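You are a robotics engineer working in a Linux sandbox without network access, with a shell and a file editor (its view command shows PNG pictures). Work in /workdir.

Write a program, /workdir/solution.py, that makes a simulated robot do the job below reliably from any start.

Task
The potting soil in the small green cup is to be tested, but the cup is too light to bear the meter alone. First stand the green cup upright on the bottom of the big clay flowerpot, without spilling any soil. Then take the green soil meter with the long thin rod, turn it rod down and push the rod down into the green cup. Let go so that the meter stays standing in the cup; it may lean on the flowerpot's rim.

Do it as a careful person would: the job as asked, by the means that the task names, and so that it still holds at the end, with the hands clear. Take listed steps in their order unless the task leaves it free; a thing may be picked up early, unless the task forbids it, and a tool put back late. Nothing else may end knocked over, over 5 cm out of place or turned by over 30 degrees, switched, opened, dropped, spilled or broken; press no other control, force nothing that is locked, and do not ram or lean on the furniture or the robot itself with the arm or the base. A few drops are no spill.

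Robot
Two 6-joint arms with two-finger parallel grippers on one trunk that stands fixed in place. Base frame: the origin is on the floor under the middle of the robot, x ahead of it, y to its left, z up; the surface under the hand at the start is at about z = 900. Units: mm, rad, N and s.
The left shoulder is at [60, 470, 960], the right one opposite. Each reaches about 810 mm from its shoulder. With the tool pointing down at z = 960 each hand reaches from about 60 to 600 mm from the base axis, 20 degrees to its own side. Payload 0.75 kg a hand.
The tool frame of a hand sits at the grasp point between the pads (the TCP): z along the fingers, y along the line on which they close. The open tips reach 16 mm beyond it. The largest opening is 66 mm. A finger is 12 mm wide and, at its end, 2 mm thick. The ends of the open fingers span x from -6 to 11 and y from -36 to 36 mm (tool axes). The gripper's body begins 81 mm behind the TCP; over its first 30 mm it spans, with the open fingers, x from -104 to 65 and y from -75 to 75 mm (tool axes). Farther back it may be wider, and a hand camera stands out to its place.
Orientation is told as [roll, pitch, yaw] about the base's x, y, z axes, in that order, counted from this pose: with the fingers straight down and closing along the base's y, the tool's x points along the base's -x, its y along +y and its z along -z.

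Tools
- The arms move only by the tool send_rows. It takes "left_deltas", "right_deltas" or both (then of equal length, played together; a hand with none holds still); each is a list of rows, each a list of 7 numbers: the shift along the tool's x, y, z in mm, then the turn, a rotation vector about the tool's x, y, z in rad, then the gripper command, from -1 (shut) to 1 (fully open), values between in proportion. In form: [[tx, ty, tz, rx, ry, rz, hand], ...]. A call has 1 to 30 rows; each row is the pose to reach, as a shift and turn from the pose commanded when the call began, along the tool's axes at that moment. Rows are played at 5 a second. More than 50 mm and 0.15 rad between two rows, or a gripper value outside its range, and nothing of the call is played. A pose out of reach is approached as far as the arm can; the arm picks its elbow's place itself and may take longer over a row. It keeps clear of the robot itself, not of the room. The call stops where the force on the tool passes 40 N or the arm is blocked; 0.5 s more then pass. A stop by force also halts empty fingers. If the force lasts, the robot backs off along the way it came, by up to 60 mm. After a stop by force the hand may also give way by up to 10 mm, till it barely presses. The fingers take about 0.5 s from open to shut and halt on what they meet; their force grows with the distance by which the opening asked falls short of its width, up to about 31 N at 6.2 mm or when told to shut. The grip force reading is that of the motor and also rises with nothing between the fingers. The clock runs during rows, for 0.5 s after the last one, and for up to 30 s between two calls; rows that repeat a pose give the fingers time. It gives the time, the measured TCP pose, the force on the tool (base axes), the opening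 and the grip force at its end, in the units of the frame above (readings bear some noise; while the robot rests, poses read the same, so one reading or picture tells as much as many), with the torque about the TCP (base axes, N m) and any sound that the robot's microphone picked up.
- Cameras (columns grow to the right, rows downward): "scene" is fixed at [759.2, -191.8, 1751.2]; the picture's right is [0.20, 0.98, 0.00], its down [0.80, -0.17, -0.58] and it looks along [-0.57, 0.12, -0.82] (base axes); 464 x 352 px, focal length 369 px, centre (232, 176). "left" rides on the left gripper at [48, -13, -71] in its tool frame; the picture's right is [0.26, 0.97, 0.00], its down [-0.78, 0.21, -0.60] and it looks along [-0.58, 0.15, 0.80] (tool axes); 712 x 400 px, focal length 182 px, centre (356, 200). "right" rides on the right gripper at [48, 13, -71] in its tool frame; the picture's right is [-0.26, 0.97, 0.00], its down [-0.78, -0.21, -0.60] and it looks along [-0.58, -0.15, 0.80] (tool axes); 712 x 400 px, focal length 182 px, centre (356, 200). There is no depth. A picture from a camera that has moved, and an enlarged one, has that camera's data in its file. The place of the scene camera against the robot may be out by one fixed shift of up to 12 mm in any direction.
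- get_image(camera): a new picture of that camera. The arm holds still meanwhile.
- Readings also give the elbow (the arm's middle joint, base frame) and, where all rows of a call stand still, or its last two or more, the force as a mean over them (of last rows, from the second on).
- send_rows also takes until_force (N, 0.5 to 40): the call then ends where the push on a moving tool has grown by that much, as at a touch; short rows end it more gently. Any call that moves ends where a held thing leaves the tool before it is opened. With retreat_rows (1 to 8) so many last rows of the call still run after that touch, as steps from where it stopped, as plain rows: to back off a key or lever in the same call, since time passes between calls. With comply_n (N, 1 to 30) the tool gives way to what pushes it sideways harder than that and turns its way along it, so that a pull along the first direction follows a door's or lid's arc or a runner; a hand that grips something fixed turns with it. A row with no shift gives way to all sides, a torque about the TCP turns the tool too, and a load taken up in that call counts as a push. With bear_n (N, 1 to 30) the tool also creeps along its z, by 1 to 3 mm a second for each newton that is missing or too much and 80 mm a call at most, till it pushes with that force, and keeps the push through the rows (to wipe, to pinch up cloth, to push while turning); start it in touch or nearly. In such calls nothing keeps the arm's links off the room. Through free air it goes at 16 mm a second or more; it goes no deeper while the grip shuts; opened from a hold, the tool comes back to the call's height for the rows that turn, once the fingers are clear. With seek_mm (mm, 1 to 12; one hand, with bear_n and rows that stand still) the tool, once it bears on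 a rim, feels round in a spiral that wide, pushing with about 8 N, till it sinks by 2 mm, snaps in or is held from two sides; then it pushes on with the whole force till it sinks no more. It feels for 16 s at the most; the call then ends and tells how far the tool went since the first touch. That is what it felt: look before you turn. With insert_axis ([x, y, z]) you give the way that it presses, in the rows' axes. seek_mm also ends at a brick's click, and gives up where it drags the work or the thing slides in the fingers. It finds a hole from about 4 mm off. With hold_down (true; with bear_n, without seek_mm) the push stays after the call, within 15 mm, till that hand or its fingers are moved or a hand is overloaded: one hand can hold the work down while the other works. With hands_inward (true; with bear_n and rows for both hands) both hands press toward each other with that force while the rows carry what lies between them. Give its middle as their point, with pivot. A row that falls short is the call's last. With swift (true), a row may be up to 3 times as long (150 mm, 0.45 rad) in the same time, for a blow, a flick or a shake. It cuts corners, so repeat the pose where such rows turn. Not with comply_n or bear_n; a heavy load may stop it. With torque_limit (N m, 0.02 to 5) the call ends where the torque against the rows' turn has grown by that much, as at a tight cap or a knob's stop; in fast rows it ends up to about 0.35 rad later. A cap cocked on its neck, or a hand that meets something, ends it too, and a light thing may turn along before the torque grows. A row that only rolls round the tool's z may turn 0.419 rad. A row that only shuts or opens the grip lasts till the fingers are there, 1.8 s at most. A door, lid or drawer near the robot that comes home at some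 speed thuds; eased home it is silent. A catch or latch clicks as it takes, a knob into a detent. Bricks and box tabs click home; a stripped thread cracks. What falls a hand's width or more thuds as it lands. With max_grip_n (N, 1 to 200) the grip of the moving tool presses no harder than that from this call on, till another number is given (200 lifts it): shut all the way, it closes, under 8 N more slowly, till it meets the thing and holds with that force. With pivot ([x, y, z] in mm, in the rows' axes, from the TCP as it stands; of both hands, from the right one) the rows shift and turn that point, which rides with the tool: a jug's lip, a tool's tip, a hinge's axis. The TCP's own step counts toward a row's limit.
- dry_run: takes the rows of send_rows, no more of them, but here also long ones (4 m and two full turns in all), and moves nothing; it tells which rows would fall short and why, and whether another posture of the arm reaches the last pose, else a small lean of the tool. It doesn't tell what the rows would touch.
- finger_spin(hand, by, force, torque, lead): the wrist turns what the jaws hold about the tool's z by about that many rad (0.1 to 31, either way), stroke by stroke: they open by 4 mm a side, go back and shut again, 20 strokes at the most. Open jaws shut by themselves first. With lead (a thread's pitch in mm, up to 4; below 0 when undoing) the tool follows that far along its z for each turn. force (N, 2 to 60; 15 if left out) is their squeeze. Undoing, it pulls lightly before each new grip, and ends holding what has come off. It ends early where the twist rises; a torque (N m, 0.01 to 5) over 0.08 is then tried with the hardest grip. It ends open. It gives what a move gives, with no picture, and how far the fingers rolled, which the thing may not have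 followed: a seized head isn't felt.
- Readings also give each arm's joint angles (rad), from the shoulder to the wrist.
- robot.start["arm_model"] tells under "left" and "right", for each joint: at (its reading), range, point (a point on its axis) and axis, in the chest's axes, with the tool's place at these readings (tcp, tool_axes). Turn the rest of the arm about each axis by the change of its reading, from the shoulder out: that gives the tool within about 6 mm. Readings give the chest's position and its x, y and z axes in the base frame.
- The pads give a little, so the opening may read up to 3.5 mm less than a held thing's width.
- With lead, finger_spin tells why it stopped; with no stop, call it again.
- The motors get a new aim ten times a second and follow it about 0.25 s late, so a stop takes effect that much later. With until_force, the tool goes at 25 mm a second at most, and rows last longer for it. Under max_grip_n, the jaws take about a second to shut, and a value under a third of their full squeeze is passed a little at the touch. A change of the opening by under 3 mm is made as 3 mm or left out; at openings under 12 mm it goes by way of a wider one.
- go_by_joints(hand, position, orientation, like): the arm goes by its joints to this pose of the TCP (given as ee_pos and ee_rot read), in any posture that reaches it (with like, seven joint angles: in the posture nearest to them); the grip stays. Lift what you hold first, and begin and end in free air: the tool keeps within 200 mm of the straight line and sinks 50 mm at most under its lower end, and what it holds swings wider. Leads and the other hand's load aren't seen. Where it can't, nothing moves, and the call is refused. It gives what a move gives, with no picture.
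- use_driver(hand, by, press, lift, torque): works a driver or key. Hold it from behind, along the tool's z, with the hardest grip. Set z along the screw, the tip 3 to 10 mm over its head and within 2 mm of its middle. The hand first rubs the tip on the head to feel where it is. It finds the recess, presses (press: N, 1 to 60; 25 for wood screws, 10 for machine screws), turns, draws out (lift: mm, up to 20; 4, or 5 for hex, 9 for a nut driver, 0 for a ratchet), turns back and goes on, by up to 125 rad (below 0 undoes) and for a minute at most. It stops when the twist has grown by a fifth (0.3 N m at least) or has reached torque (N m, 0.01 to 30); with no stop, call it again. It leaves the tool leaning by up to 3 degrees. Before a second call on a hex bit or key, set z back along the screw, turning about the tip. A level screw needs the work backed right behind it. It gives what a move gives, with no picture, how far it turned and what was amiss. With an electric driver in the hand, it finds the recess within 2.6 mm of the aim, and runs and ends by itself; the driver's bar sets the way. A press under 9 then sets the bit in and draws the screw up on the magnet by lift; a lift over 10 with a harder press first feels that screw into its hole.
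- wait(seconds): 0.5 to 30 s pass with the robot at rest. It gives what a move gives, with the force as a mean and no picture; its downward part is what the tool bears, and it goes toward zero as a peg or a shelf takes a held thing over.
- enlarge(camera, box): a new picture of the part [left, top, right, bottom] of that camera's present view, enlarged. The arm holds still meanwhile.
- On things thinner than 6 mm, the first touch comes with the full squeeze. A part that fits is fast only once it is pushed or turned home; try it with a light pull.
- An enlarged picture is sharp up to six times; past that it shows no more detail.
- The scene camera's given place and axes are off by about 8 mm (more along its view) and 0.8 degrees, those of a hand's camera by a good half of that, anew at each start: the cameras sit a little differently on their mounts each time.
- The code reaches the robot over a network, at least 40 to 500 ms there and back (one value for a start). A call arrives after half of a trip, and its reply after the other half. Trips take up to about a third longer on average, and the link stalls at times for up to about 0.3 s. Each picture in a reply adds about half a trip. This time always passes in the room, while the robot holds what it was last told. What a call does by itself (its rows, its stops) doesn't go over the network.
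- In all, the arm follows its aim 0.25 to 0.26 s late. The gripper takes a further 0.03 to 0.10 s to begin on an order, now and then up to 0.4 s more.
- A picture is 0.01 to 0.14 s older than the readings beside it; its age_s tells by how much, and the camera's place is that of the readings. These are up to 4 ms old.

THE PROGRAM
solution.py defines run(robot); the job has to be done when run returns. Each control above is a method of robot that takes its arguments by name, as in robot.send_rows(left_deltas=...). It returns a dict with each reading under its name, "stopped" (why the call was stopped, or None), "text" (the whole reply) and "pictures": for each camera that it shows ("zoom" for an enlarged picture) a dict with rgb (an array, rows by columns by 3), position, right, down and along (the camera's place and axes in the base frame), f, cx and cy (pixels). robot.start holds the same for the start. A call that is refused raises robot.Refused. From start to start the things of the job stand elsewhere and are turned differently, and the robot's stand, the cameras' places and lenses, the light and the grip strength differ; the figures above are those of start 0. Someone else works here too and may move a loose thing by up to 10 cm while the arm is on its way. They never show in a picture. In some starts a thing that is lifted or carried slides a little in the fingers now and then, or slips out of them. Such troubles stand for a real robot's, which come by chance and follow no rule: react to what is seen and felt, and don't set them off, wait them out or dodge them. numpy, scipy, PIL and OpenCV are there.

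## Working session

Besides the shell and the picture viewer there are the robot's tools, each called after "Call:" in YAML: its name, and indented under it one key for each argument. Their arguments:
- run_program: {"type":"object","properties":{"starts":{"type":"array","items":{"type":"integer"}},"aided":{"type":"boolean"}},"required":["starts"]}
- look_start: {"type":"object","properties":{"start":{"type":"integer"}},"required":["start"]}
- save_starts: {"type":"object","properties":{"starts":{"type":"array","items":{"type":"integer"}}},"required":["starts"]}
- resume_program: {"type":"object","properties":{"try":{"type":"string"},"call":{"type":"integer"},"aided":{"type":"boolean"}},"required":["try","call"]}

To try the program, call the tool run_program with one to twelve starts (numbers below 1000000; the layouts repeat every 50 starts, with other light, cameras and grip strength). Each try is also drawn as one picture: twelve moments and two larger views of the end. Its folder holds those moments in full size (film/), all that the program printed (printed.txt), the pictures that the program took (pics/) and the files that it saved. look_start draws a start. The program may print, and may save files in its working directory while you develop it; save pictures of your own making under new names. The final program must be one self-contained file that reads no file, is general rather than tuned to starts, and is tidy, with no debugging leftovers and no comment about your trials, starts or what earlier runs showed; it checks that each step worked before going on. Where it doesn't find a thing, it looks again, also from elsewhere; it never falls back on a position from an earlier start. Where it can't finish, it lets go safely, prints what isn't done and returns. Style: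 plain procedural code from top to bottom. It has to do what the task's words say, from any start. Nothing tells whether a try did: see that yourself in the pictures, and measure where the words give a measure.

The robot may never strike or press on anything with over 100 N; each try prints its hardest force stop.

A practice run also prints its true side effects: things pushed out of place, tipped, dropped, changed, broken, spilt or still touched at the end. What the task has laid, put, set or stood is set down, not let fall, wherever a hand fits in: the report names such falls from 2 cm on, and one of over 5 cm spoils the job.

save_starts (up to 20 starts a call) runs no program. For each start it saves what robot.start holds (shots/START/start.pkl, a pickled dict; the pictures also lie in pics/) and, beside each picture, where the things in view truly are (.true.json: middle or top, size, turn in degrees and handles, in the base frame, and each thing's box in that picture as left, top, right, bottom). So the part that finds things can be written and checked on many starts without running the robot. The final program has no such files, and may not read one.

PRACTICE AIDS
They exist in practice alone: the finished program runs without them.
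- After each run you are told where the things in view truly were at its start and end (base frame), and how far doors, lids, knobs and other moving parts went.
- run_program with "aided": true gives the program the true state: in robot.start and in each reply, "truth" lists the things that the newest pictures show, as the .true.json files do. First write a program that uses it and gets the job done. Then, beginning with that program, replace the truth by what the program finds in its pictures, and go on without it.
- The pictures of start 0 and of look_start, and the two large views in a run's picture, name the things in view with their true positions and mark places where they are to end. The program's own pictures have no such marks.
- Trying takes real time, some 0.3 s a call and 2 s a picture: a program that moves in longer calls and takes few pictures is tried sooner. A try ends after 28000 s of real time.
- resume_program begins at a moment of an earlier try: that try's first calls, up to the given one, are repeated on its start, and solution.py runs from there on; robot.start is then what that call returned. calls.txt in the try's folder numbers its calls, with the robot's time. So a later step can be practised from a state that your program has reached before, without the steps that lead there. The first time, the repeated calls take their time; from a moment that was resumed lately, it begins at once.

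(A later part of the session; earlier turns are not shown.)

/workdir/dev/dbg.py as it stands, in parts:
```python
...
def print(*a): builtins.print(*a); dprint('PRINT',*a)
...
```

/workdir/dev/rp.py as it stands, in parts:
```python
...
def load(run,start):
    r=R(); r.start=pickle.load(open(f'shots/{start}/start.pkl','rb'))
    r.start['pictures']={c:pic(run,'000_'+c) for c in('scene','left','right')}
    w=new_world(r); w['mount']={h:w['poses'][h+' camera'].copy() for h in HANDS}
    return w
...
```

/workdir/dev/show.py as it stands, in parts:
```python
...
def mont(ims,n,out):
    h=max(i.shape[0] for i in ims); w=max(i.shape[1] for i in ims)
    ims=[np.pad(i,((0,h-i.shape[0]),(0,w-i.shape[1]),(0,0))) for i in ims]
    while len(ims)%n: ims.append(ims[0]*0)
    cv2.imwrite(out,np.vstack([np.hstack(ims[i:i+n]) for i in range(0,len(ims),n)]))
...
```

View /workdir/dev/m.png

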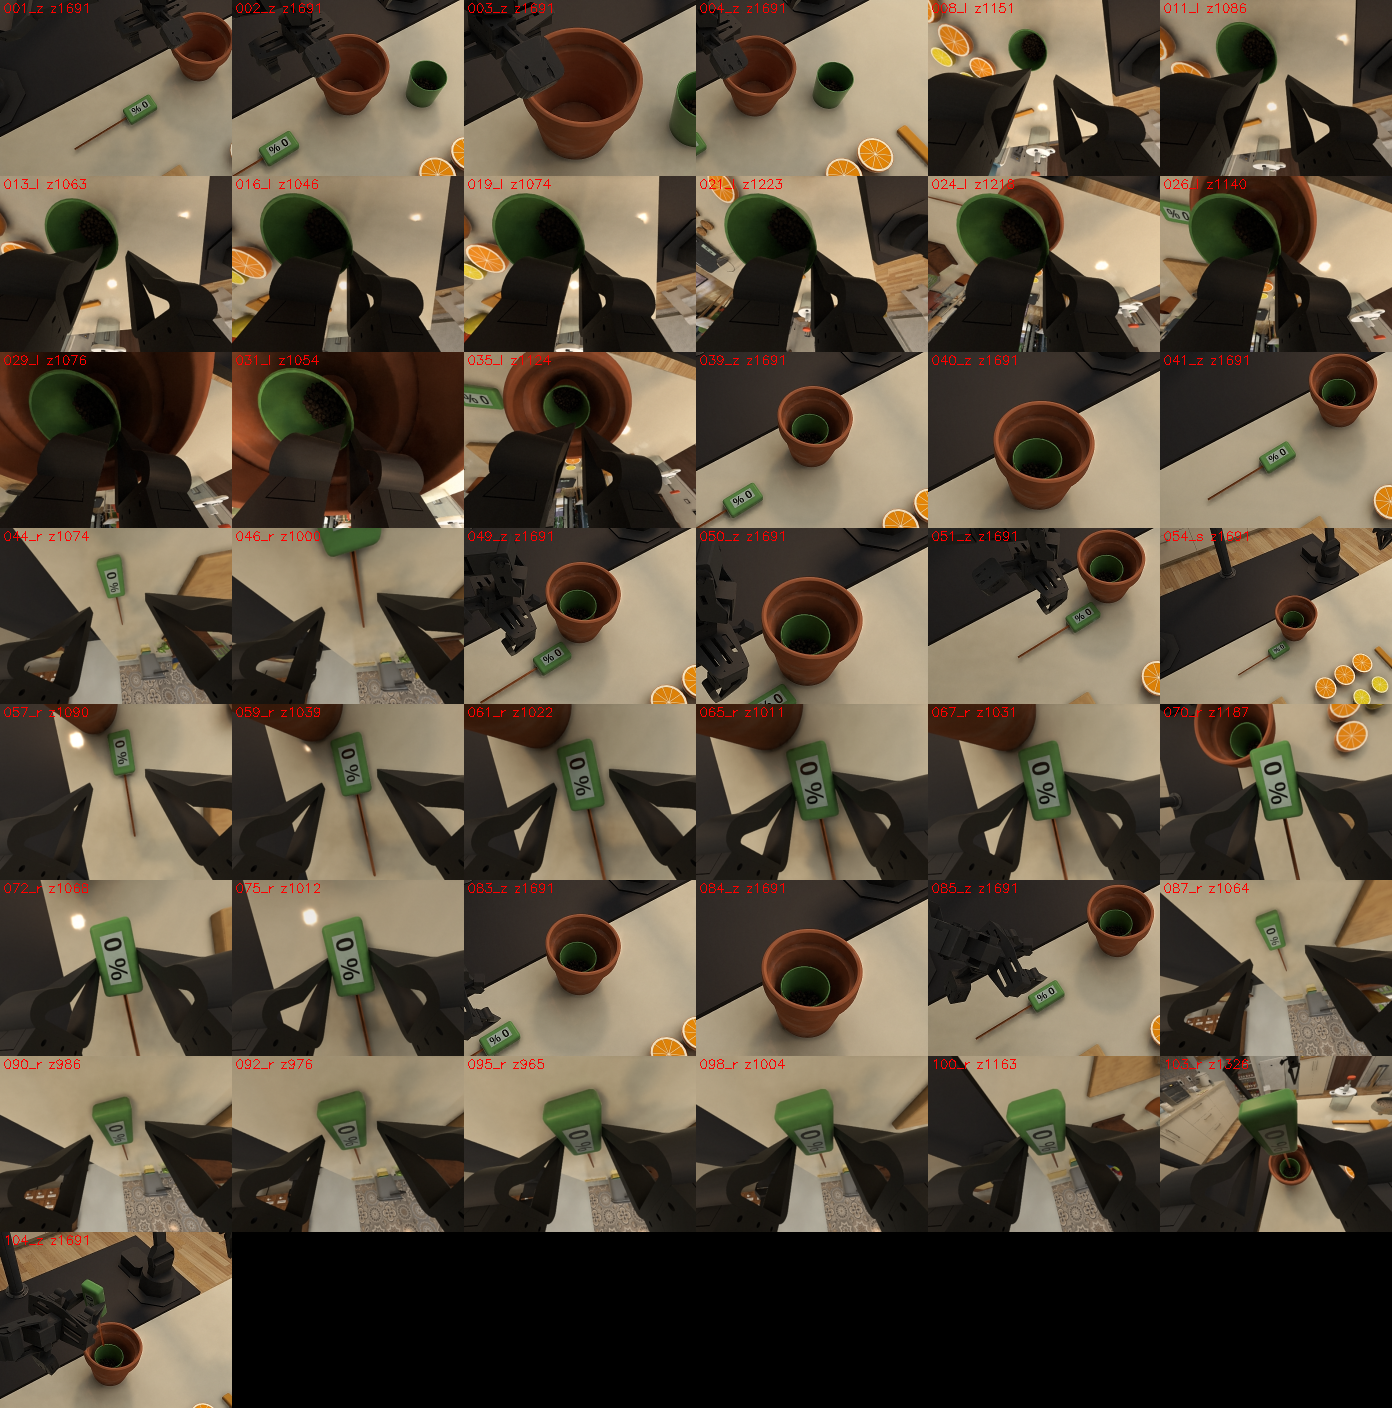

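```bash
cd /workdir && ls src; grep -n "^def " solution.py
```

```text
a_head.py
b_see.py
c_move.py
d_plan.py
e_steps.py
37:def unit(v):
41:def heading(degrees):
45:def bearing(v):
49:def turn(axis, degrees):
53:def rotation_vector(matrix):
57:def angle_between(a, b):
61:def pose_of(position=(0, 0, 0), axes=np.eye(3)):
67:def inverse(pose):
71:def carry(pose, points):
75:def shifted(pose, by):
79:def backed(pose, by):
83:def turned_round(pose):
87:def nudged(pose, change):
92:def difference(start, end):
96:def apart(a, b):
104:def rings(profile, count=48):
109:def grid(xs, ys, zs):
113:def rounded_box(half, radius):
119:def slab(*sections):
126:def both(finger, opening):
130:def hand_points(opening):
164:def resting(pose, rest):
169:def rests_so(pose, rest):
178:def block(name):
182:def variances(mm, degrees):
186:def loosen(w, name, mm, degrees):
190:def reset(w, name, pose, mm, degrees):
196:def read_pose(w, hand):
201:def hand_pose(w, hand, poses=None):
207:def thing_pose(w, name, poses=None):
213:def camera_pose(w, camera, poses=None):
218:def take_readings(w, reply):
229:def new_world(robot):
250:def chroma(rgb):
255:def table_colour(rgb):
264:def make_view(w, camera, picture):
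286:def project(view, points):
291:def drawn(view, parts):
300:def grown(mask, size):
304:def in_view(w, view, name, parts, poses=None):
310:def sample(image, pixels, outside=0):
316:def share(w, view, mask, points):
321:def near_edge(w, view):
329:def edge_points(view, colour, hiding):
353:def outline_distance(view, parts, points, inner=False):
374:def fit_outline(w, view, names, parts_at, edges, gate, blur):
411:def calibrate_camera(w, view):
426:def hidden(view, name):
431:def search(w, view, name, rest):
453:def fit_thing(w, view, name, gate):
478:def track(w, view, name, gate=20):
487:def supposing(w):
492:def try_at(w, view, name, pose, mm, degrees, gate=14):
504:def rod_showing(w, view, pose):
512:def locate(w, view, name):
536:def rod_confirmed(w, view):
545:def allow_turn(w, name, about, mm, degrees):
552:def grip_depth(name, pose):
560:def in_fingers(w, view, name):
577:def hand_view(w, hand):
581:def scene_view(w, around=None, radius=170):
600:def arm_of(w, hand):
610:def joints_of(w, hand, pose):
624:def pose_at(w, hand, joints):
635:def as_read(w, hand, pose):
641:def as_true(w, hand, read):
646:def slack(w, hand, pose):
653:def play(w, hand, waypoints, speed=100):
679:def settle(w, hand, pose):
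688:def set_fingers(w, hand, opening):
697:def standing(w, but=None):
702:def hand_and_load(w, hand):
708:def room(w, points, names):
724:def headroom(w, points):
735:def route(w, hand, goal):
762:def eased(w, hand, foot, grip, body, walls, firmness):
780:def way_up(w, hand, foot, grip, body, walls):
790:def cup_grasp(hand, azimuth):
798:def meter_grasp(pitch, roll=0, along=0, flip=0):
806:def cup_plan(w, hand, grip):
821:def leaning(tip, toward, lean):
826:def withdrawn(pose, toward):
830:def cup_offset(w, toward):
834:def meter_facing(w, hand, grip):
848:def tip_place(w, toward):
854:def meter_plan(w, hand, grip, toward):
864:def entry_plan(w, hand, name, grip, toward=None):
870:def grasp_margin(w, hand, name, pose):
878:def grasps(hand, name, purpose):
895:def best_grasp(w, hand, name, pose, purpose):
906:def usual_grasp(w, hand, name, pose):
912:def free_spots(w, name):
926:def best_spot(w, hand, name, grip, spots, next_hand):
941:def travel(w, hand, goal):
946:def way_out(w, hand):
955:def rise(w, hand):
960:def park(w, hand):
965:def lookouts(w, hand):
974:def find(w, name):
993:def first_look(w):
1009:def cup_in_pot(w, view):
1016:def let_go(w, hand, name, opening):
1023:def still_held(w, hand, name, view=None):
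1032:def hover(w, hand, name, purpose):
1053:def press_down(w, hand, name, height, pushes=5):
1067:def set_down(w, hand, name, spot):
1076:def lay_aside(w, hand, name, spots, next_hand):
1086:def off_the_edge(w, hand, name, way):
1096:def lift(w, hand, name, place):
1111:def reach_for(w, hand, name, purpose):
1126:def pick(w, hand, name, purpose):
1137:def tip_flat(w):
1162:def drag_clear(w, next_hand):
1195:def fetch(w, name, leeway):
1221:def pot_view(w, above=0):
1226:def look_into_pot(w, hand, name):
1246:def lower(w, hand, name, stops, toward=None):
1267:def stand_cup(w, hand):
1277:def tip_in_soil(w):
1282:def lean_on_rim(w, hand, toward):
1296:def meter_in_cup(w, views):
1309:def stand_meter(w, hand):
1323:def put_in(w, name, leeway):
1350:def clear_hands(w):
1361:def run(robot):
```

```bash
cd /workdir && python3 - <<'E'
import glob,json
for f in sorted(glob.glob('runs/037_start1041/pics/0[67]*.json'))+sorted(glob.glob('runs/037_start1041/pics/08[0-5]*.json')):
    j=json.load(open(f)); print(f.split('/')[-1], {k:v for k,v in j.items() if k in('position','time','age_s','call')})
E
ls runs/037_start1041/film
```

```text
061_right.json {'position': [380.2, -41.6, 1022.4], 'age_s': 0.095}
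065_right.json {'position': [379.6, -34.7, 1011.2], 'age_s': 0.102}
067_right.json {'position': [383.3, -42.2, 1031.7], 'age_s': 0.102}
070_right.json {'position': [391.3, -70.9, 1187.6], 'age_s': 0.115}
072_right.json {'position': [375.8, -165.2, 1068.7], 'age_s': 0.098}
075_right.json {'position': [376.7, -167.0, 1012.5], 'age_s': 0.089}
083_zoom.json {'position': [671.0, -218.8, 1691.3], 'age_s': 0.113}
084_zoom.json {'position': [671.0, -218.8, 1691.3], 'age_s': 0.087}
085_zoom.json {'position': [671.0, -218.8, 1691.3], 'age_s': 0.091}
00_0s.png
01_11s.png
02_24s.png
03_36s.png
04_46s.png
05_57s.png
06_68s.png
07_80s.png
08_95s.png
09_109s.png
10_125s.png
11_135s.png
```

```bash
cd /workdir && sed -n 596,700p solution.py; sed -n 938,1135p solution.py
```

```text
LINK_TO_TOOL = np.array([[0.0, 0, 1], [0, 1, 0], [-1, 0, 0]])


def arm_of(w, hand):
    """The shoulder's place and the lengths of upper arm, forearm and hand."""
    if hand + " arm" not in w:
        start = w["robot"].start
        model = start["arm_model"][hand]
        chain = np.array([model["point"][1], model["point"][3], model["point"][5], model["tcp"]])
        w[hand + " arm"] = (chain[0] + start["chest position"], *np.linalg.norm(np.diff(chain, axis=0), axis=1))
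    return w[hand + " arm"]


def joints_of(w, hand, pose):
    """Elbow-up joint angles in degrees: swing, upper arm's rise, elbow's bend and the wrist's roll, bend, roll.
    Also how many mm the arm is short of being stretched out."""
    shoulder, upper, fore, tool = arm_of(w, hand)
    wrist = pose[:3, 3] - tool * pose[:3, 2] - shoulder
    span = np.linalg.norm(wrist)
    bend = np.arccos(np.clip((span ** 2 - upper ** 2 - fore ** 2) / (2 * upper * fore), -1, 1))
    rise = np.arcsin(wrist[2] / span) + np.arctan2(fore * np.sin(bend), upper + fore * np.cos(bend))
    swing = bearing(wrist)
    m = (turn(UP, swing) @ turn((0, 1, 0), np.degrees(bend - rise))).T @ pose[:3, :3] @ LINK_TO_TOOL.T
    wrist_angles = np.arctan2(m[1, 0], -m[2, 0]), np.arccos(np.clip(m[0, 0], -1, 1)), np.arctan2(m[0, 1], m[0, 2])
    return np.r_[swing, np.degrees([rise, bend, *wrist_angles])], upper + fore - span


def pose_at(w, hand, joints):
    """The hand's pose, as read, at these joint angles."""
    shoulder, upper, fore, tool = arm_of(w, hand)
    along, across = (1, 0, 0), (0, 1, 0)
    upper_axes = turn(UP, joints[0]) @ turn(across, -joints[1])
    fore_axes = upper_axes @ turn(across, joints[2])
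    axes = fore_axes @ turn(along, joints[3]) @ turn(across, joints[4]) @ turn(along, joints[5])
    return pose_of(shoulder + upper * upper_axes[:, 0] + fore * fore_axes[:, 0] + tool * axes[:, 0],
                   axes @ LINK_TO_TOOL)


def as_read(w, hand, pose):
    """What the readings will be when the hand truly has this pose."""
    error = w["poses"][hand]
    return pose_of(pose[:3, 3] - error[:3, 3], error[:3, :3].T @ pose[:3, :3])


def as_true(w, hand, read):
    error = w["poses"][hand]
    return pose_of(read[:3, 3] + error[:3, 3], error[:3, :3] @ read[:3, :3])


def slack(w, hand, pose):
    """How far the pose is from the nearest limit of the arm, in mm or degrees; below 0 it is out of reach."""
    (swing, rise, bend, roll, wrist, twist), stretch = joints_of(w, hand, as_read(w, hand, pose))
    return min(stretch - 4, 100 - abs(swing), rise - 11, 140 - bend, 172 - abs(roll), wrist - 12, 123 - wrist,
               172 - abs(twist))


def play(w, hand, waypoints, speed=100):
    """Move through true poses, starting and ending gently. Returns why the move was stopped, or None."""
    path = [w["read"][hand]] + [as_read(w, hand, pose) for pose in waypoints]
    legs = [difference(a, b) for a, b in zip(path, path[1:])]
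    rows_needed = [max(np.linalg.norm(leg[:3]) * 5 / speed, np.linalg.norm(leg[3:]) / min(0.1, speed / 900), 1e-6)
                   for leg in legs]
    marks = np.r_[0, np.cumsum(rows_needed)]
    count = int(np.ceil(marks[-1])) + (2 if marks[-1] > 2 else 0)
    pace = np.minimum(3, np.minimum(np.arange(1, count + 1), np.arange(count, 0, -1)))
    targets = []
    for mark in marks[-1] * np.cumsum(pace) / pace.sum():
        k = min(np.searchsorted(marks, mark, side="right") - 1, len(legs) - 1)
        targets.append(nudged(path[k], legs[k] * (mark - marks[k]) / rows_needed[k]))
    origin, grip = path[0], 2 * w["opening"][hand] / FULL_OPENING - 1
    for chunk in np.array_split(np.array(targets), 1 + (count - 1) // 30):
        rows = [[*difference(np.eye(4), inverse(origin) @ target).tolist(), grip] for target in chunk]
        try:
            stopped = take_readings(w, w["robot"].send_rows(**{hand + "_deltas": rows}))["stopped"]
        except w["robot"].Refused:
            stopped = "refused"
        if stopped:
            return stopped
        origin = chunk[-1]
    return None


def settle(w, hand, pose):
    """The soft joints come to rest off their aim: correct a few times. Returns the distance that is left."""
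    for _ in range(3):
        mm, degrees = apart(hand_pose(w, hand), pose)
        if mm < 2.5 and degrees < 2.5 or mm > 25 or play(w, hand, [pose]):
            break
    return apart(hand_pose(w, hand), pose)[0]


def set_fingers(w, hand, opening):
    w["opening"][hand] = opening
    rows = [[0, 0, 0, 0, 0, 0, 2 * opening / FULL_OPENING - 1]] * 3
    take_readings(w, w["robot"].send_rows(**{hand + "_deltas": rows}))
    return w["readings"][hand + "_grip_width"]


# ---------------------------------------------------------------- planning

def standing(w, but=None):
    """The things that have been seen and aren't in a hand."""
    return [name for name in PARTS if name in w["seen"] and name != but and not w["holder"].get(name)]


# ---------------------------------------------------------------- getting about

def travel(w, hand, goal):
    path = route(w, hand, goal)
    return path is not None and not play(w, hand, path, 150)


def way_out(w, hand):
    """Poses that bring the hand and its load up to the height of the pot's rim, keeping off what stands around."""
    here = hand_pose(w, hand)
    points = carry(here, hand_and_load(w, hand))
    foot = pose_of(points[points[:, 2].argmin()])
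    grip = inverse(foot) @ here
    return [pose @ grip for pose in way_up(w, hand, foot, grip, carry(inverse(foot), points), standing(w))[0][1:]]


def rise(w, hand):
    way = way_out(w, hand)
    return not way or not play(w, hand, way, 70)


def park(w, hand):
    home = pose_of(arm_of(w, hand)[0] + (240, 0, 200), TOOL_DOWN)
    return apart(hand_pose(w, hand), home)[0] < 50 or rise(w, hand) and travel(w, hand, home)


def lookouts(w, hand):
    """Poses from which a hand's camera overlooks its side of the worktop."""
    inward = -1 if hand == "left" else 1
    return [pose_of(arm_of(w, hand)[0] + reach * heading(inward * swing) + 200 * UP,
                    turn(UP, inward * swing) @ TOOL_DOWN) for reach, swing in ((300, 35), (420, 60))]


# ---------------------------------------------------------------- finding

def find(w, name):
    """Look for a thing on the worktop: where it last was, then all over with the arms aside, then from the hands."""
    if name in w["seen"] and locate(w, scene_view(w, w["poses"][name][:3, 3] + 40 * UP, 200), name):
        return True
    idle = [hand for hand in HANDS if hand not in w["holder"].values()]
    for hand in idle if name in w["seen"] else ():
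        park(w, hand)
    for y in (-220, 40, 300) if name == "meter" else (170, -100, 400):
        if locate(w, scene_view(w, (400, y, TABLE_Z), 210), name):
            return True
    for hand in idle[::-1] if name == "meter" else idle:
        found = locate(w, hand_view(w, hand), name) or any(
            travel(w, hand, pose) and locate(w, hand_view(w, hand), name) for pose in lookouts(w, hand))
        park(w, hand)
        if found:
            return True
    return False


def first_look(w):
    """From the first pictures: how the hand cameras sit, where pot and cup stand and where the worktop begins."""
    views = {camera: make_view(w, camera, picture) for camera, picture in w["robot"].start["pictures"].items()}
    calibrated = {hand: calibrate_camera(w, views[hand]) for hand in HANDS}
    for name in ("pot", "cup"):
        locate(w, views["scene"], name)
        for hand in HANDS:
            if calibrated[hand]:
                (track if name in w["seen"] else locate)(w, views[hand], name)
    w["edge"] = max(near_edge(w, views["scene"]), near_edge(w, views["left"]))
    for hand in HANDS:
        if not calibrated[hand]:
            any(travel(w, hand, pose) and calibrate_camera(w, hand_view(w, hand)) for pose in lookouts(w, hand))
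            park(w, hand)


def cup_in_pot(w, view):
    """Whether the picture shows the cup upright on the pot's floor."""
    return try_at(w, view, "cup", pose_of(w["poses"]["pot"][:3, 3] + POT_FLOOR * UP), (6, 6, 1), (0.3, 0.3, 0.1))


# ---------------------------------------------------------------- taking up and setting down

def let_go(w, hand, name, opening):
    pose = thing_pose(w, name)
    set_fingers(w, hand, opening)
    w["holder"][name] = None
    reset(w, name, pose, 3, 2)


def still_held(w, hand, name, view=None):
    """Check the load in a picture. If it is gone, open the hand."""
    if in_fingers(w, view or hand_view(w, hand), name) or in_fingers(w, hand_view(w, hand), name):
        return True
    let_go(w, hand, name, PICK_OPENING[name])
    reset(w, name, resting(w["poses"][name], RESTS[name][0]), (3, 3, 0.3), 0.1)
    return False


def hover(w, hand, name, purpose):
    """Bring the open hand over a thing and return the grasp that it is ready for, or None."""
    w["opening"][hand] = PICK_OPENING[name]
    for _ in range(3):
        place = w["poses"][name]
        grasp = best_grasp(w, hand, name, place, purpose)
        if grasp is None:
            return None
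        height = next((h for h in (100, 80, 60) if slack(w, hand, backed(place @ grasp, h)) > 5), 45)
        if not travel(w, hand, backed(place @ grasp, height)):
            return None
        view = hand_view(w, hand)
        track(w, view, "pot")
        if not locate(w, view, name):
            return None
        mm, degrees = apart(place, w["poses"][name])
        if mm < 25 and degrees < 10 and (name == "cup" or purpose != "use" or rod_confirmed(w, view)):
            return grasp
    return None


def press_down(w, hand, name, height, pushes=5):
    """Go down until the held thing's lowest point is at this height. Returns how far above it the thing stays."""
    def gap():
        return carry(thing_pose(w, name), SURFACE[name])[:, 2].min() - height

    for _ in range(pushes):
        before = gap()
        if before < 0.5 or play(w, hand, [shifted(hand_pose(w, hand), -min(before + 1.5, 8) * UP)], 25):
            break
        if before - gap() < 0.7:
            break
    return gap()


def set_down(w, hand, name, spot):
    """Lower the held thing onto a spot of the worktop close below it, and let go."""
    play(w, hand, [shifted(spot, height * UP) @ inverse(w["poses"][name]) for height in (15, 2)], 40)
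    if still_held(w, hand, name) and press_down(w, hand, name, TABLE_Z - 2) < 15:
        let_go(w, hand, name, PICK_OPENING[name])
        reset(w, name, spot, (6, 6, 0.3), (0.1, 0.1, 0.1 + 4 * (name == "meter")))
    rise(w, hand)


def lay_aside(w, hand, name, spots, next_hand):
    """Carry the held thing to a free spot of the worktop and set it down."""
    spot = best_spot(w, hand, name, inverse(w["poses"][name]), spots, next_hand)
    if spot is not None and rise(w, hand) and travel(w, hand, shifted(spot, 40 * UP) @ inverse(w["poses"][name])):
        view = hand_view(w, hand)
        track(w, view, "pot")
        if still_held(w, hand, name, view):
            set_down(w, hand, name, spot)


def off_the_edge(w, hand, name, way):
    """The way bent inward as far as there is room, so that the load rises well within the worktop's edge."""
    body = hand_and_load(w, hand)
    for inward in np.arange(w["edge"] + EDGE_BERTH - thing_pose(w, name)[0, 3], 0, -10):
        bent = [shifted(pose, (min(inward, 12 * step), 0, 0)) for step, pose in enumerate(way)]
        if all(room(w, carry(pose, body), standing(w)).min() > 15 and slack(w, hand, pose) > 3 for pose in bent[1:]):
            return bent
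    return way


def lift(w, hand, name, place):
    """Lift what was just gripped. If it slides toward the fingertips, put it back in its place."""
    way = off_the_edge(w, hand, name, way_out(w, hand))
    for first, last in ((0, 4), (4, len(way))):
        play(w, hand, way[first:last], 80 if first else 50)
        if not still_held(w, hand, name):
            return False
        if grip_depth(name, w["poses"][name]) < FIRM_DEPTH[name]:
            if first:
                play(w, hand, way[first:last][::-1], 80)
            set_down(w, hand, name, place)
            return False
    return True


def reach_for(w, hand, name, purpose):
    """Bring the open fingers around a thing on the worktop, and see on the way down that it stays where it is."""
    park(w, OTHER_HAND[hand])
    grasp = hover(w, hand, name, purpose)
    if grasp is None:
        return False
    for height in (40, 15, 0):
        place = w["poses"][name]
        if play(w, hand, [backed(place @ grasp, height)], 50):
            return False
        if height and not (locate(w, hand_view(w, hand), name) and max(apart(place, w["poses"][name])) < 10):
            return False
    return settle(w, hand, place @ grasp) < 8


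def pick(w, hand, name, purpose):
    """Take a thing from the worktop and lift it."""
    if not reach_for(w, hand, name, purpose):
        return False
    place = w["poses"][name]
    set_fingers(w, hand, 0)
    reset(w, name, inverse(hand_pose(w, hand)) @ place, 4, 4)
    w["holder"][name] = hand
    return still_held(w, hand, name) and lift(w, hand, name, place)
```

```bash
cd /workdir && sed -n 1135,1372p solution.py; cat dev/dbg.py | head -80; cat build.sh
```

```text
def tip_flat(w):
    """Take the meter, which rests on a narrow side, by its top and tip it onto a broad side where there is room."""
    able = [hand for hand in HANDS[::-1] if best_grasp(w, hand, "meter", w["poses"]["meter"], "tip") is not None]
    if not able or not reach_for(w, able[0], "meter", "tip"):
        return
    hand, here, place = able[0], hand_pose(w, able[0]), w["poses"]["meter"]

    def tipped(pose, side, degrees):
        edge = place[:3, 3] + HOUSING[2] * side - HOUSING[1] * UP
        return pose_of(edge, turn(np.cross(UP, side), degrees)) @ shifted(pose, -edge)

    def margin(side):
        flat = tipped(place, side, 90)
        return min(grasp_margin(w, hand, "meter", tipped(here, side, 42)), flat[0, 3] - w["edge"] - 30,
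                   room(w, carry(flat, SURFACE["meter"]), standing(w, "meter")).min())

    side = max(place[:3, 2], -place[:3, 2], key=margin)
    if margin(side) > -3:
        set_fingers(w, hand, 0)
        play(w, hand, [shifted(tipped(here, side, degrees), 3 * UP) for degrees in (0, 14, 28, 42)], 60)
        set_fingers(w, hand, PICK_OPENING["meter"])
        play(w, hand, [backed(hand_pose(w, hand), 40)], 40)
        reset(w, "meter", resting(tipped(place, side, 90), LYING_FLAT), (8, 8, 0.3), (0.1, 0.1, 5))


def drag_clear(w, next_hand):
    """Slide the meter along the worktop by its rod, to where next_hand has room to take it by its housing."""
    place = w["poses"]["meter"]
    able = [hand for hand in HANDS[::-1] if best_grasp(w, hand, "meter", place, "drag") is not None]
    if not able or not all([park(w, hand) for hand in HANDS]):
        return
    hand, spots = able[0], free_spots(w, "meter")
    if not reach_for(w, hand, "meter", "drag"):
        return
    here, place = hand_pose(w, hand), w["poses"]["meter"]
    grip = inverse(place) @ here

    def way_to(spot):
        return [nudged(place, part * difference(place, spot)) for part in np.linspace(0, 1, 7)]

    def keeps_clear(way):
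        gaps = [room(w, carry(pose, SURFACE["meter"]), standing(w, "meter")).min() for pose in way]
        return min(gaps) > min(gaps[0] - 1, 10) and all(grasp_margin(w, hand, "meter", p @ grip) > 0 for p in way[1:])

    spots = [spot for spot in spots if sum(apart(place, spot)) < 160 and keeps_clear(way_to(spot))]
    spot = best_spot(w, hand, "meter", grip, spots, next_hand)
    if spot is not None:
        # Narrowed fingers can go lower than open ones if the hand is tilted.
        lower_by = carry(here, hand_points(ROD_OPENING))[:, 2].min() - TABLE_Z - 1
        set_fingers(w, hand, ROD_OPENING)
        settle(w, hand, shifted(here, -lower_by * UP))
        set_fingers(w, hand, 0)
        play(w, hand, [shifted(pose @ grip, (2 - lower_by) * UP) for pose in way_to(spot)], 40)
        set_fingers(w, hand, ROD_OPENING)
        play(w, hand, [backed(hand_pose(w, hand), 30)], 40)
        reset(w, "meter", spot, (8, 8, 0.3), (0.1, 0.1, 5))


def fetch(w, name, leeway):
    """Take a thing in a hand that can put it in the pot, or else bring it to where such a hand can take it."""
    place = w["poses"][name]
    margins = {hand: entry_plan(w, hand, name, usual_grasp(w, hand, name, place))[1] for hand in HANDS}
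    enough = min(1, max(margins.values()) - 1) - leeway
    able = [hand for hand in (HANDS if name == "cup" else HANDS[::-1]) if margins[hand] > enough]
    for hand in able:
        if best_grasp(w, hand, name, place, "use") is not None:
            pick(w, hand, name, "use")
            return
    for hand in able[0], OTHER_HAND[able[0]]:
        grasp = best_grasp(w, hand, name, place, "move")
        spots = free_spots(w, name) if grasp is not None and all([park(w, each) for each in HANDS]) else []
        spot = best_spot(w, hand, name, grasp, spots, able[0])
        if spot is not None and (leeway or best_grasp(w, able[0], name, spot, "use") is not None):
            if pick(w, hand, name, "move"):
                lay_aside(w, hand, name, spots, able[0])
            return
    if leeway < max(LEEWAYS):
        fetch(w, name, max(LEEWAYS))
    elif name == "meter":
        drag_clear(w, able[0])


# ---------------------------------------------------------------- the job

def pot_view(w, above=0):
    """The scene camera's enlarged picture of the pot and of so many mm above its rim."""
    return scene_view(w, w["poses"]["pot"][:3, 3] + (POT_HEIGHT - 30 + above / 2) * UP, 115 + above / 3)


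def look_into_pot(w, hand, name):
    """Check the load and what it goes into. Returns how far that has moved, or None if something is missing."""
    target = "pot" if name == "cup" else "cup"
    view, before = hand_view(w, hand), w["poses"][target]
    if not still_held(w, hand, name, view):
        return None
    loosen(w, "pot", (0.7, 0.7, 0), 0)
    views, seen = [view], track(w, view, "pot") or name == "cup" and locate(w, view, "pot")
    if name == "meter" or not seen:
        views.append(pot_view(w, thing_pose(w, name)[2, 3] + 60 - TABLE_Z - POT_HEIGHT))
        seen = track(w, views[1], "pot") or seen
    if not (seen or locate(w, view, "pot") or find(w, "pot")):
        return None
    if name == "meter":
        in_fingers(w, views[1], "meter")
        if apart(w["poses"]["cup"], w["poses"]["pot"])[0] > 22 and not any(cup_in_pot(w, v) for v in views):
            return None
    return apart(before, w["poses"][target])[0]


def lower(w, hand, name, stops, toward=None):
    """Bring the load over the pot and down to its place in stages, looking at each."""
    def plan():
        return entry_plan(w, hand, name, inverse(w["poses"][name]), toward)

    for _ in range(3):
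        way, margin = plan()
        moved = look_into_pot(w, hand, name) if margin > -8 and travel(w, hand, way[-1]) else None
        if moved is None or moved < 15:
            break
    level = len(way)
    for stop in stops:
        if moved is None or moved > 15:
            return False
        way, margin = plan()
        if margin < -8 or play(w, hand, way[stop:level][::-1], 60 if stop else 25):
            return False
        level, moved = stop, look_into_pot(w, hand, name)
    return moved is not None and moved < 15


def stand_cup(w, hand):
    """Set the held cup on the pot's floor, let go and see that it stands there."""
    if not lower(w, hand, "cup", (7, 2, 0)) or press_down(w, hand, "cup", TABLE_Z + POT_FLOOR) > 10:
        return False
    let_go(w, hand, "cup", CUP_RELEASE)
    rise(w, hand)
    view = hand_view(w, hand)
    return locate(w, view, "pot") and cup_in_pot(w, view)


def tip_in_soil(w):
    tip = carry(inverse(w["poses"]["cup"]) @ thing_pose(w, "meter"), (ROD_TIP, 0, 0))
    return np.hypot(*tip[:2]) < CUP_FOOT + 2 and -8 < tip[2] < 24


def lean_on_rim(w, hand, toward):
    """Tip the meter about the end of its rod until it all but touches the pot's rim."""
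    frame = thing_pose(w, "meter") @ TIP_FRAME
    grip, surface = inverse(frame) @ hand_pose(w, hand), carry(inverse(TIP_FRAME), SURFACE["meter"])
    tip, lean = tip_place(w, toward) + UP, 10
    while lean < 35 and room(w, carry(leaning(tip, toward, lean + 1), surface), ["pot"]).min() > 2.5:
        lean += 1
    poses = [leaning(tip, toward, a) @ grip for a in np.linspace(10, lean, 4)[1:]]
    if play(w, hand, poses, 40):
        return False
    settle(w, hand, poses[-1])
    return True


def meter_in_cup(w, views):
    """Whether the pictures show the meter standing with its rod in the soil."""
    trial = supposing(w)
    allow_turn(trial, "meter", carry(w["poses"]["meter"], (ROD_TIP, 0, 0)), (6, 6, 4), 8)
    for view in views:
        track(trial, view, "pot")
    seen = [track(trial, view, "meter", 30) for view in views]
    if not (any(seen) and tip_in_soil(trial) and angle_between(trial["poses"]["meter"][:3, 0], -UP) < 45):
        return False
    w.update(trial)
    return True


def stand_meter(w, hand):
    """Push the held meter's rod down into the soil, lean it on the pot, let go and see that it stays."""
    toward = meter_facing(w, hand, inverse(w["poses"]["meter"]))
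    if not lower(w, hand, "meter", (9, 5, 0), toward):
        return False
    press_down(w, hand, "meter", w["poses"]["cup"][2, 3] + CUP_FLOOR + 2)
    if not tip_in_soil(w) or not lean_on_rim(w, hand, toward) or look_into_pot(w, hand, "meter") is None:
        return False
    let_go(w, hand, "meter", FULL_OPENING)
    play(w, hand, [withdrawn(hand_pose(w, hand), toward)], 50)
    w["robot"].wait(seconds=2)
    return meter_in_cup(w, [pot_view(w, 100), hand_view(w, hand)])


def put_in(w, name, leeway):
    """One attempt to bring a thing from the worktop to its place. If it fails, the thing is laid down again."""
    if not find(w, "pot"):
        return False
    if not w["holder"].get(name):
        view = pot_view(w, 60 * (name == "meter"))
        if cup_in_pot(w, view) and (name == "cup" or name in w["seen"] and meter_in_cup(w, [view])):
            return True
        if name == "meter" and apart(w["poses"]["cup"], w["poses"]["pot"])[0] > 22 or not find(w, name):
            return False
        if name == "meter" and rests_so(w["poses"][name], ON_ITS_SIDE):
            tip_flat(w)
        else:
            fetch(w, name, leeway)
    hand = w["holder"].get(name)
    for _ in range(2):
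        if w["holder"].get(name) and (stand_cup if name == "cup" else stand_meter)(w, hand):
            return True
        if w["holder"].get(name) and still_held(w, hand, name):
            rise(w, hand)
    for each in HANDS:
        rise(w, each)
    if w["holder"].get(name):
        lay_aside(w, hand, name, free_spots(w, name), hand)
    return False


def clear_hands(w):
    """Set down what is still held, on whatever lies below it, and take both hands away."""
    for name in ("cup", "meter"):
        hand = w["holder"].get(name)
        if hand:
            press_down(w, hand, name, TABLE_Z - 2, 60)
            let_go(w, hand, name, PICK_OPENING[name])
    for hand in HANDS:
        park(w, hand)


def run(robot):
    w = new_world(robot)
    first_look(w)
    find(w, "meter")
    for name, shortfall in (("cup", "the cup isn't in the flowerpot, and the meter isn't in the cup"),
                            ("meter", "the cup is in the flowerpot, but the meter wasn't seen to stand in it")):
        done = any(put_in(w, name, leeway) for leeway in LEEWAYS)
        clear_hands(w)
        if not done:
            print("Not done:", shortfall)
            return
    print("Done: the cup stands in the flowerpot, and the meter stands in the cup")


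# ======== development hooks
import pickle
np.set_printoptions(precision=1,suppress=True,linewidth=200)
LOG=[]
import builtins
_F=open('dbg.txt','w')
def dprint(*a): builtins.print(*a,file=_F,flush=True)
def print(*a): builtins.print(*a); dprint('PRINT',*a)
NM={'pot':'clay plant pot','cup':'soil cup','meter':'soil moisture meter'}
TR={}
class Spy:
    def __init__(s,r): s.r=r; s.start=r.start; s.Refused=r.Refused; s.n=0; s.t=0; s.eat(r.start)
    def eat(s,rep):
        for t in rep.get('truth') or []:
            if 'centre' in t: TR[t['name']]=t
        s.t=rep.get('time',s.t)
    def __getattr__(s,k):
        def f(**kw):
            rep=getattr(s.r,k)(**kw); s.n+=1; s.eat(rep)
            if rep.get('stopped'): dprint(f'   [{s.n}] STOPPED',rep['stopped'])
            for key in rep:
                if 'sound' in key or 'heard' in key or 'short' in key: dprint(f'   [{s.n}]',key,rep[key])
            return rep
        return f
def snapshot(w): return {k:(dict(v) if isinstance(v,dict) else set(v) if isinstance(v,set) else v) for k,v in w.items() if k!='robot'}
_mv=make_view
def make_view(w,camera,picture):
    v=_mv(w,camera,picture); v['n']=w['robot'].n
    LOG.append(dict(n=w['robot'].n,camera=camera,pic={k:picture[k] for k in('f','cx','cy')},jpg=cv2.imencode('.png',picture['rgb'])[1],before=snapshot(w),truth=dict(TR)))
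    return v
def say(w,name):
    p=thing_pose(w,name); t=TR.get(NM[name]); c=carry(p,{'pot':[0,0,70],'cup':[0,0,42.5],'meter':[70,0,0]}[name])
    tilt=angle_between(p[:3,2],UP) if name!='meter' else angle_between(p[:3,0],-UP)
    o=f'{name} {c} tilt {tilt:.1f}'
    if t and 'truth' in w['robot'].start: o+=f" true {t['centre']} t{t.get('tilt')}"
    if name=='meter': o+=f" tip {carry(p,[180,0,0])}"
    if w['holder'].get(name): o+=f" inhand {w['poses'][name][:3,3]} ax {np.degrees(w['poses'][name][:3,0 if name=='meter' else 2])} depth {grip_depth(name,w['poses'][name]):.1f}"
    return o
def hook(fn):
    def f(w,view,name,*a,**k):
        ok=fn(w,view,name,*a,**k); c=view['camera']
        e='' if c=='scene' else f" err {w['poses'][c][:3,3]} {np.degrees(rotation_vector(w['poses'][c][:3,:3]))}"
        if w['robot'].__class__ is Spy and name in w['seen']:
            dprint(f"   [{view.get('n')}] {c} {fn.__name__} {'ok ' if ok else 'NO '}"+(say(w,name)+e if ok else name))
        if LOG: LOG[-1]['after']=snapshot(w)
        return ok
    return f
HUSH=[0]
def st(w,h,tag): dprint(f"[{w['robot'].n}]",tag,hand_pose(w,h)[:3,3],'F',np.array(w['readings'][h+'_contact_force']),'w',w['readings'][h+'_grip_width'],'q',joints_of(w,h,w['read'][h])[0].round().astype(int))
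track=hook(track); in_fingers=hook(in_fingers)
_play=play
def play(w,hand,*a,**k):
    r=_play(w,hand,*a,**k); st(w,hand,'  at '+hand[0]); return r
_sf=set_fingers
def set_fingers(w,hand,o):
    r=_sf(w,hand,o); st(w,hand,f'  fingers {o}'); return r
def traced(fn):
    def f(w,*a,**k):
        lab=fn.__name__+' '+' '.join(x for x in a if isinstance(x,str))
        r=fn(w,*a,**k)
        dprint(f"[{w['robot'].n} t{w['robot'].t:.0f}] == {lab} ->",r if isinstance(r,(bool,np.bool_,str,float,type(None))) else f'margin {r[1]:.1f}' if isinstance(r,tuple) else 'yes')
        return r
    return f
for _n in 'find reach_for tip_flat drag_clear hover pick fetch set_down lay_aside lift lower stand_cup stand_meter travel rise entry_plan settle relay cup_in_pot meter_in_cup press_down lean_on_rim rod_confirmed'.split():
    if _n in globals(): globals()[_n]=traced(globals()[_n])
_run=run
def resumed(robot):  # RESUME
    spy=Spy(robot); st0=dict(robot.start)
    if len(st0.get('pictures') or {})<3 or 'arm_model' not in st0:
        dprint('keys',list(st0))
        for h in HANDS: spy.send_rows(**{h+'_deltas':[[0,0,0,0,0,0,1]]*3})
        pics={}
        for c in('scene','left','right'):
            r=spy.get_image(camera=c); pics[c]=r['pictures'][c]; st0.update(r)
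        st0['pictures']=pics
        for k,v in ARM.items(): st0.setdefault(k,v)
        spy.start=st0
    return spy
#!/bin/bash
cd /workdir; cat src/[a-z]_*.py > solution.py; [ "$1" = final ] || cat dev/dbg.py >> solution.py; python3 -m pyflakes solution.py 2>/dev/null; python3 -c "import ast;ast.parse(open('solution.py').read())"; wc -l solution.py
```

```bash
cd /workdir && python3 - <<'E'
import cv2,sys
sys.path.insert(0,'dev'); from show import mont
ims=[cv2.resize(cv2.imread('runs/037_start1041/'+f),(560,424)) for f in ('film/07_80s.png','pics/075_right.png','pics/083_zoom.png','pics/085_zoom.png')]
mont(ims,2,'dev/m.png')
E
```

```text
(no output)
```

View /workdir/dev/m.png

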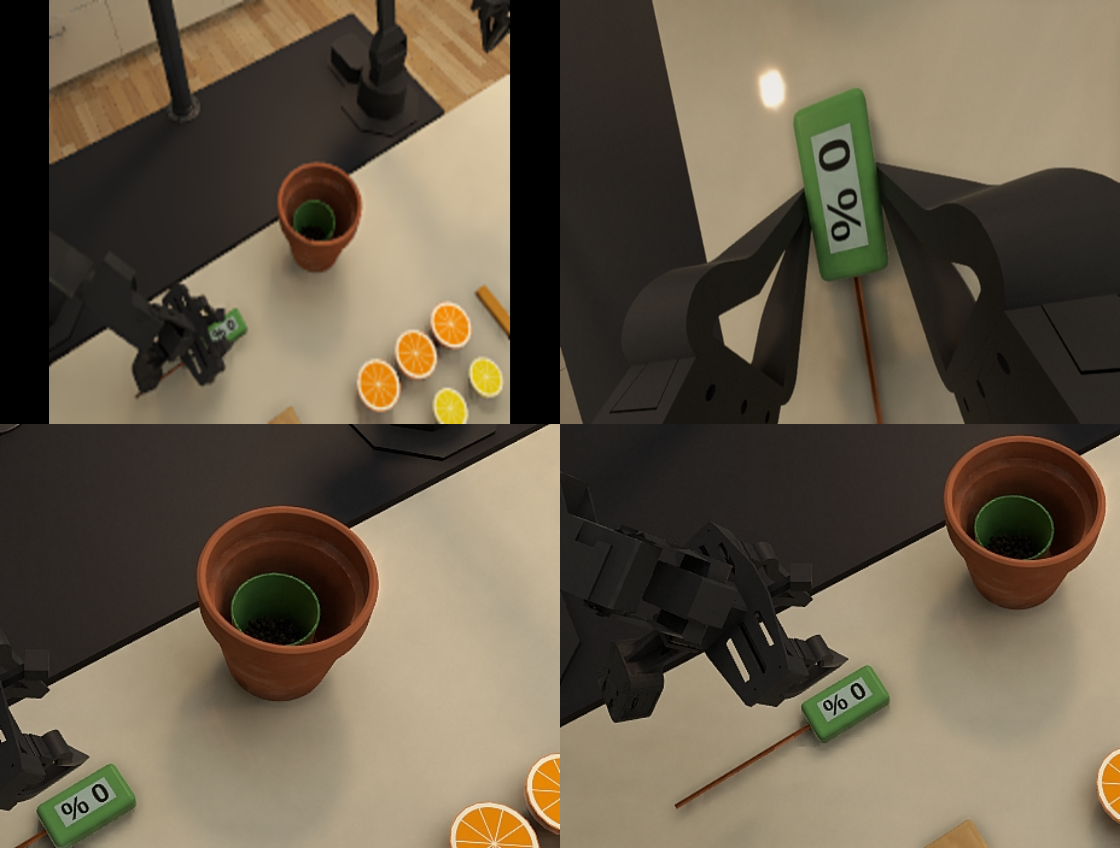

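```bash
cd /workdir && ./build.sh && tail -22 dev/dbg.py
```

```text
1455 solution.py
        r=fn(w,*a,**k)
        dprint(f"[{w['robot'].n} t{w['robot'].t:.0f}] == {lab} ->",r if isinstance(r,(bool,np.bool_,str,float,type(None))) else f'margin {r[1]:.1f}' if isinstance(r,tuple) else 'yes')
        return r
    return f
for _n in 'find reach_for tip_flat drag_clear hover pick fetch set_down lay_aside lift lower stand_cup stand_meter travel rise entry_plan settle relay cup_in_pot meter_in_cup press_down lean_on_rim rod_confirmed'.split():
    if _n in globals(): globals()[_n]=traced(globals()[_n])
_run=run
def resumed(robot):  # RESUME
    spy=Spy(robot); st0=dict(robot.start)
    if len(st0.get('pictures') or {})<3 or 'arm_model' not in st0:
        dprint('keys',list(st0))
        for h in HANDS: spy.send_rows(**{h+'_deltas':[[0,0,0,0,0,0,1]]*3})
        pics={}
        for c in('scene','left','right'):
            r=spy.get_image(camera=c); pics[c]=r['pictures'][c]; st0.update(r)
        st0['pictures']=pics
        for k,v in ARM.items(): st0.setdefault(k,v)
        spy.start=st0
    return spy
def run(robot):
    try: _run(resumed(robot))
    finally: pickle.dump(LOG,open('log.pkl','wb'))
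```

Call:
run_program:
  starts: [1041]
  aided: true

```text
start 1041: the program ran to its end; ended at 108 s after 80 calls; force stops 0; side effects: none; picture: runs/038_start1041/film.png
truly, at the start (base frame, mm): soil cup middle [398.0, 226.0, 943.0], turned -50.0 degrees; clay pot top [311.0, 77.0, 908.0], turned 93.0 degrees; soil moisture meter middle [346.0, -193.0, 911.0], turned -88.0 degrees; clay plant pot middle [311.0, 77.0, 970.0], turned 93.0 degrees; orange half middle [570.0, 30.0, 918.0], turned -90.0 degrees; orange half middle [570.0, 115.0, 918.0], turned -90.0 degrees; orange half middle [570.0, 200.0, 918.0], turned -90.0 degrees; nut cracker ram middle [700.0, -180.0, 1035.0], slid to 0.1 (shut 0.0, open 47.0); lever nut cracker middle [650.0, -180.0, 985.0], turned -90.0 degrees; lemon half middle [660.0, 115.0, 914.0], turned -90.0 degrees; lemon half middle [660.0, 200.0, 914.0], turned -90.0 degrees; nut cracker lever middle [694.0, -210.0, 1152.0], turned to 0.1 degrees (shut 0.0, open 90.0)
truly, at the end (base frame, mm): soil cup middle [311.0, 68.0, 951.0], turned -107.0 degrees; clay pot top [311.0, 77.0, 908.0], turned 93.0 degrees; soil moisture meter middle [317.0, 30.0, 1016.0], turned 102.0 degrees; soil cup top [311.0, 68.0, 912.0], turned -107.0 degrees; coffee mill crank middle [640.0, -518.0, 1109.0], turned to -0.0 degrees (shut 0.0, open 360.0); vacuum pump knob middle [620.0, 640.0, 1077.0], slid to -0.0 (shut 0.0, open 30.0); coffee mill drawer middle [615.0, -460.0, 931.0], slid to 0.0 (shut 0.0, open 75.0); hand coffee mill middle [640.0, -460.0, 986.0], turned -90.0 degrees; vacuum jar lid middle [616.0, 641.0, 1011.0], turned to 0.0 degrees (shut 0.0, open 100.0); sponge middle [500.0, -750.0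, 916.0]; washed lettuce heart middle [618.0, -639.0, 921.0], turned -90.0 degrees; vacuum storage jar middle [626.0, 640.0, 951.0], turned -90.0 degrees; clay plant pot middle [311.0, 77.0, 970.0], turned 93.0 degrees
truly, parts that move: nut cracker ram slides from 0 (shut) to 47 (open) mm: 0.1 at the start, 0.1 to 0.1 on the way, 0.1 at the end; nut cracker lever turns from 0 (shut) to 90 (open) degrees: 0.1 at the start, 0.1 to 0.1 on the way, 0.1 at the end; coffee mill crank turns from 0 (shut) to 360 (open) degrees: -0 at the start, -0 to -0 on the way, -0 at the end; coffee mill drawer slides from 0 (shut) to 75 (open) mm: 0 at the start, 0 to 0 on the way, 0 at the end; vacuum release key slides from 0 (shut) to 3 (open) mm: -0 at the start, -0 to -0 on the way, -0 at the end; vacuum pump knob slides from 0 (shut) to 30 (open) mm: -0 at the start, -0 to -0 on the way, -0 at the end; vacuum jar lid turns from 0 (shut) to 100 (open) degrees: 0 at the start, 0 to 0 on the way, 0 at the end; citrus press ram slides from 0 (shut) to 90 (open) mm: 0 at the start, 0 to 0 on the way, 0 at the end
Done: the cup stands in the flowerpot, and the meter stands in the cup
```

```bash
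cd /workdir && cat > solution.py <<'E'
def run(robot):
    s = robot.start
    print('stopped:', s.get('stopped'))
    print({k: s[k] for k in s if k.startswith('right_') and 'joint' not in k and 'elbow' not in k})
E
```

```text
(no output)
```

Call:
resume_program:
  try: "037_start1041"
  call: 64

```text
start 1041: the program ran to its end; ended at 83 s after 0 calls; force stops 0; side effects: soil meter is still touched; picture: runs/039_start1041/film.png
truly, at the start (base frame, mm): soil cup middle [398.0, 226.0, 943.0], turned -50.0 degrees; clay pot top [311.0, 77.0, 908.0], turned 93.0 degrees; soil moisture meter middle [346.0, -193.0, 911.0], turned -88.0 degrees; clay plant pot middle [311.0, 77.0, 970.0], turned 93.0 degrees; orange half middle [570.0, 30.0, 918.0], turned -90.0 degrees; orange half middle [570.0, 115.0, 918.0], turned -90.0 degrees; orange half middle [570.0, 200.0, 918.0], turned -90.0 degrees; nut cracker ram middle [700.0, -180.0, 1035.0], slid to 0.1 (shut 0.0, open 47.0); lever nut cracker middle [650.0, -180.0, 985.0], turned -90.0 degrees; lemon half middle [660.0, 115.0, 914.0], turned -90.0 degrees; lemon half middle [660.0, 200.0, 914.0], turned -90.0 degrees; nut cracker lever middle [694.0, -210.0, 1152.0], turned to 0.1 degrees (shut 0.0, open 90.0)
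truly, at the end (base frame, mm): soil cup middle [311.0, 68.0, 951.0], turned -107.0 degrees; clay pot top [311.0, 77.0, 908.0], turned 93.0 degrees; soil moisture meter middle [355.0, -225.0, 911.0], turned -88.0 degrees; soil cup top [311.0, 68.0, 912.0], turned -107.0 degrees; clay plant pot middle [311.0, 77.0, 970.0], turned 93.0 degrees; orange half middle [570.0, 30.0, 918.0], turned -90.0 degrees; lever nut cracker middle [650.0, -180.0, 985.0], turned -90.0 degrees; orange half middle [570.0, 115.0, 918.0], turned -90.0 degrees; nut cracker ram middle [700.0, -180.0, 1035.0], slid to 0.1 (shut 0.0, open 47.0); vacuum jar lid middle [616.0, 641.0, 1011.0], turned to 0.0 degrees (shut 0.0, open 100.0); lemon half middle [660.0, 115.0, 914.0], turned -90.0 degrees; orange half middle [570.0, 200.0, 918.0], turned -90.0 degrees; vacuum storage jar middle [626.0, 640.0, 951.0], turned -90.0 degrees; walnut middle [770.0, -12.0, 915.0], turned -50.0 degrees
truly, parts that move: nut cracker ram slides from 0 (shut) to 47 (open) mm: 0.1 at the start, 0.1 to 0.1 on the way, 0.1 at the end; nut cracker lever turns from 0 (shut) to 90 (open) degrees: 0.1 at the start, 0.1 to 0.1 on the way, 0.1 at the end; coffee mill crank turns from 0 (shut) to 360 (open) degrees: -0 at the start, -0 to -0 on the way, -0 at the end; coffee mill drawer slides from 0 (shut) to 75 (open) mm: 0 at the start, 0 to 0 on the way, 0 at the end; vacuum jar lid turns from 0 (shut) to 100 (open) degrees: 0 at the start, 0 to 0 on the way, 0 at the end
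stopped: None
{'right_ee_pos': [360.7, -162.9, 926.9], 'right_ee_rot': [-0.075, 0.622, -1.691], 'right_contact_force': [-1.0, -2.0, 15.9], 'right_ft_torque': [-0.22, 0.05, 0.15], 'right_grip_width': 43.0, 'right_grasp_force': 30.1}
```

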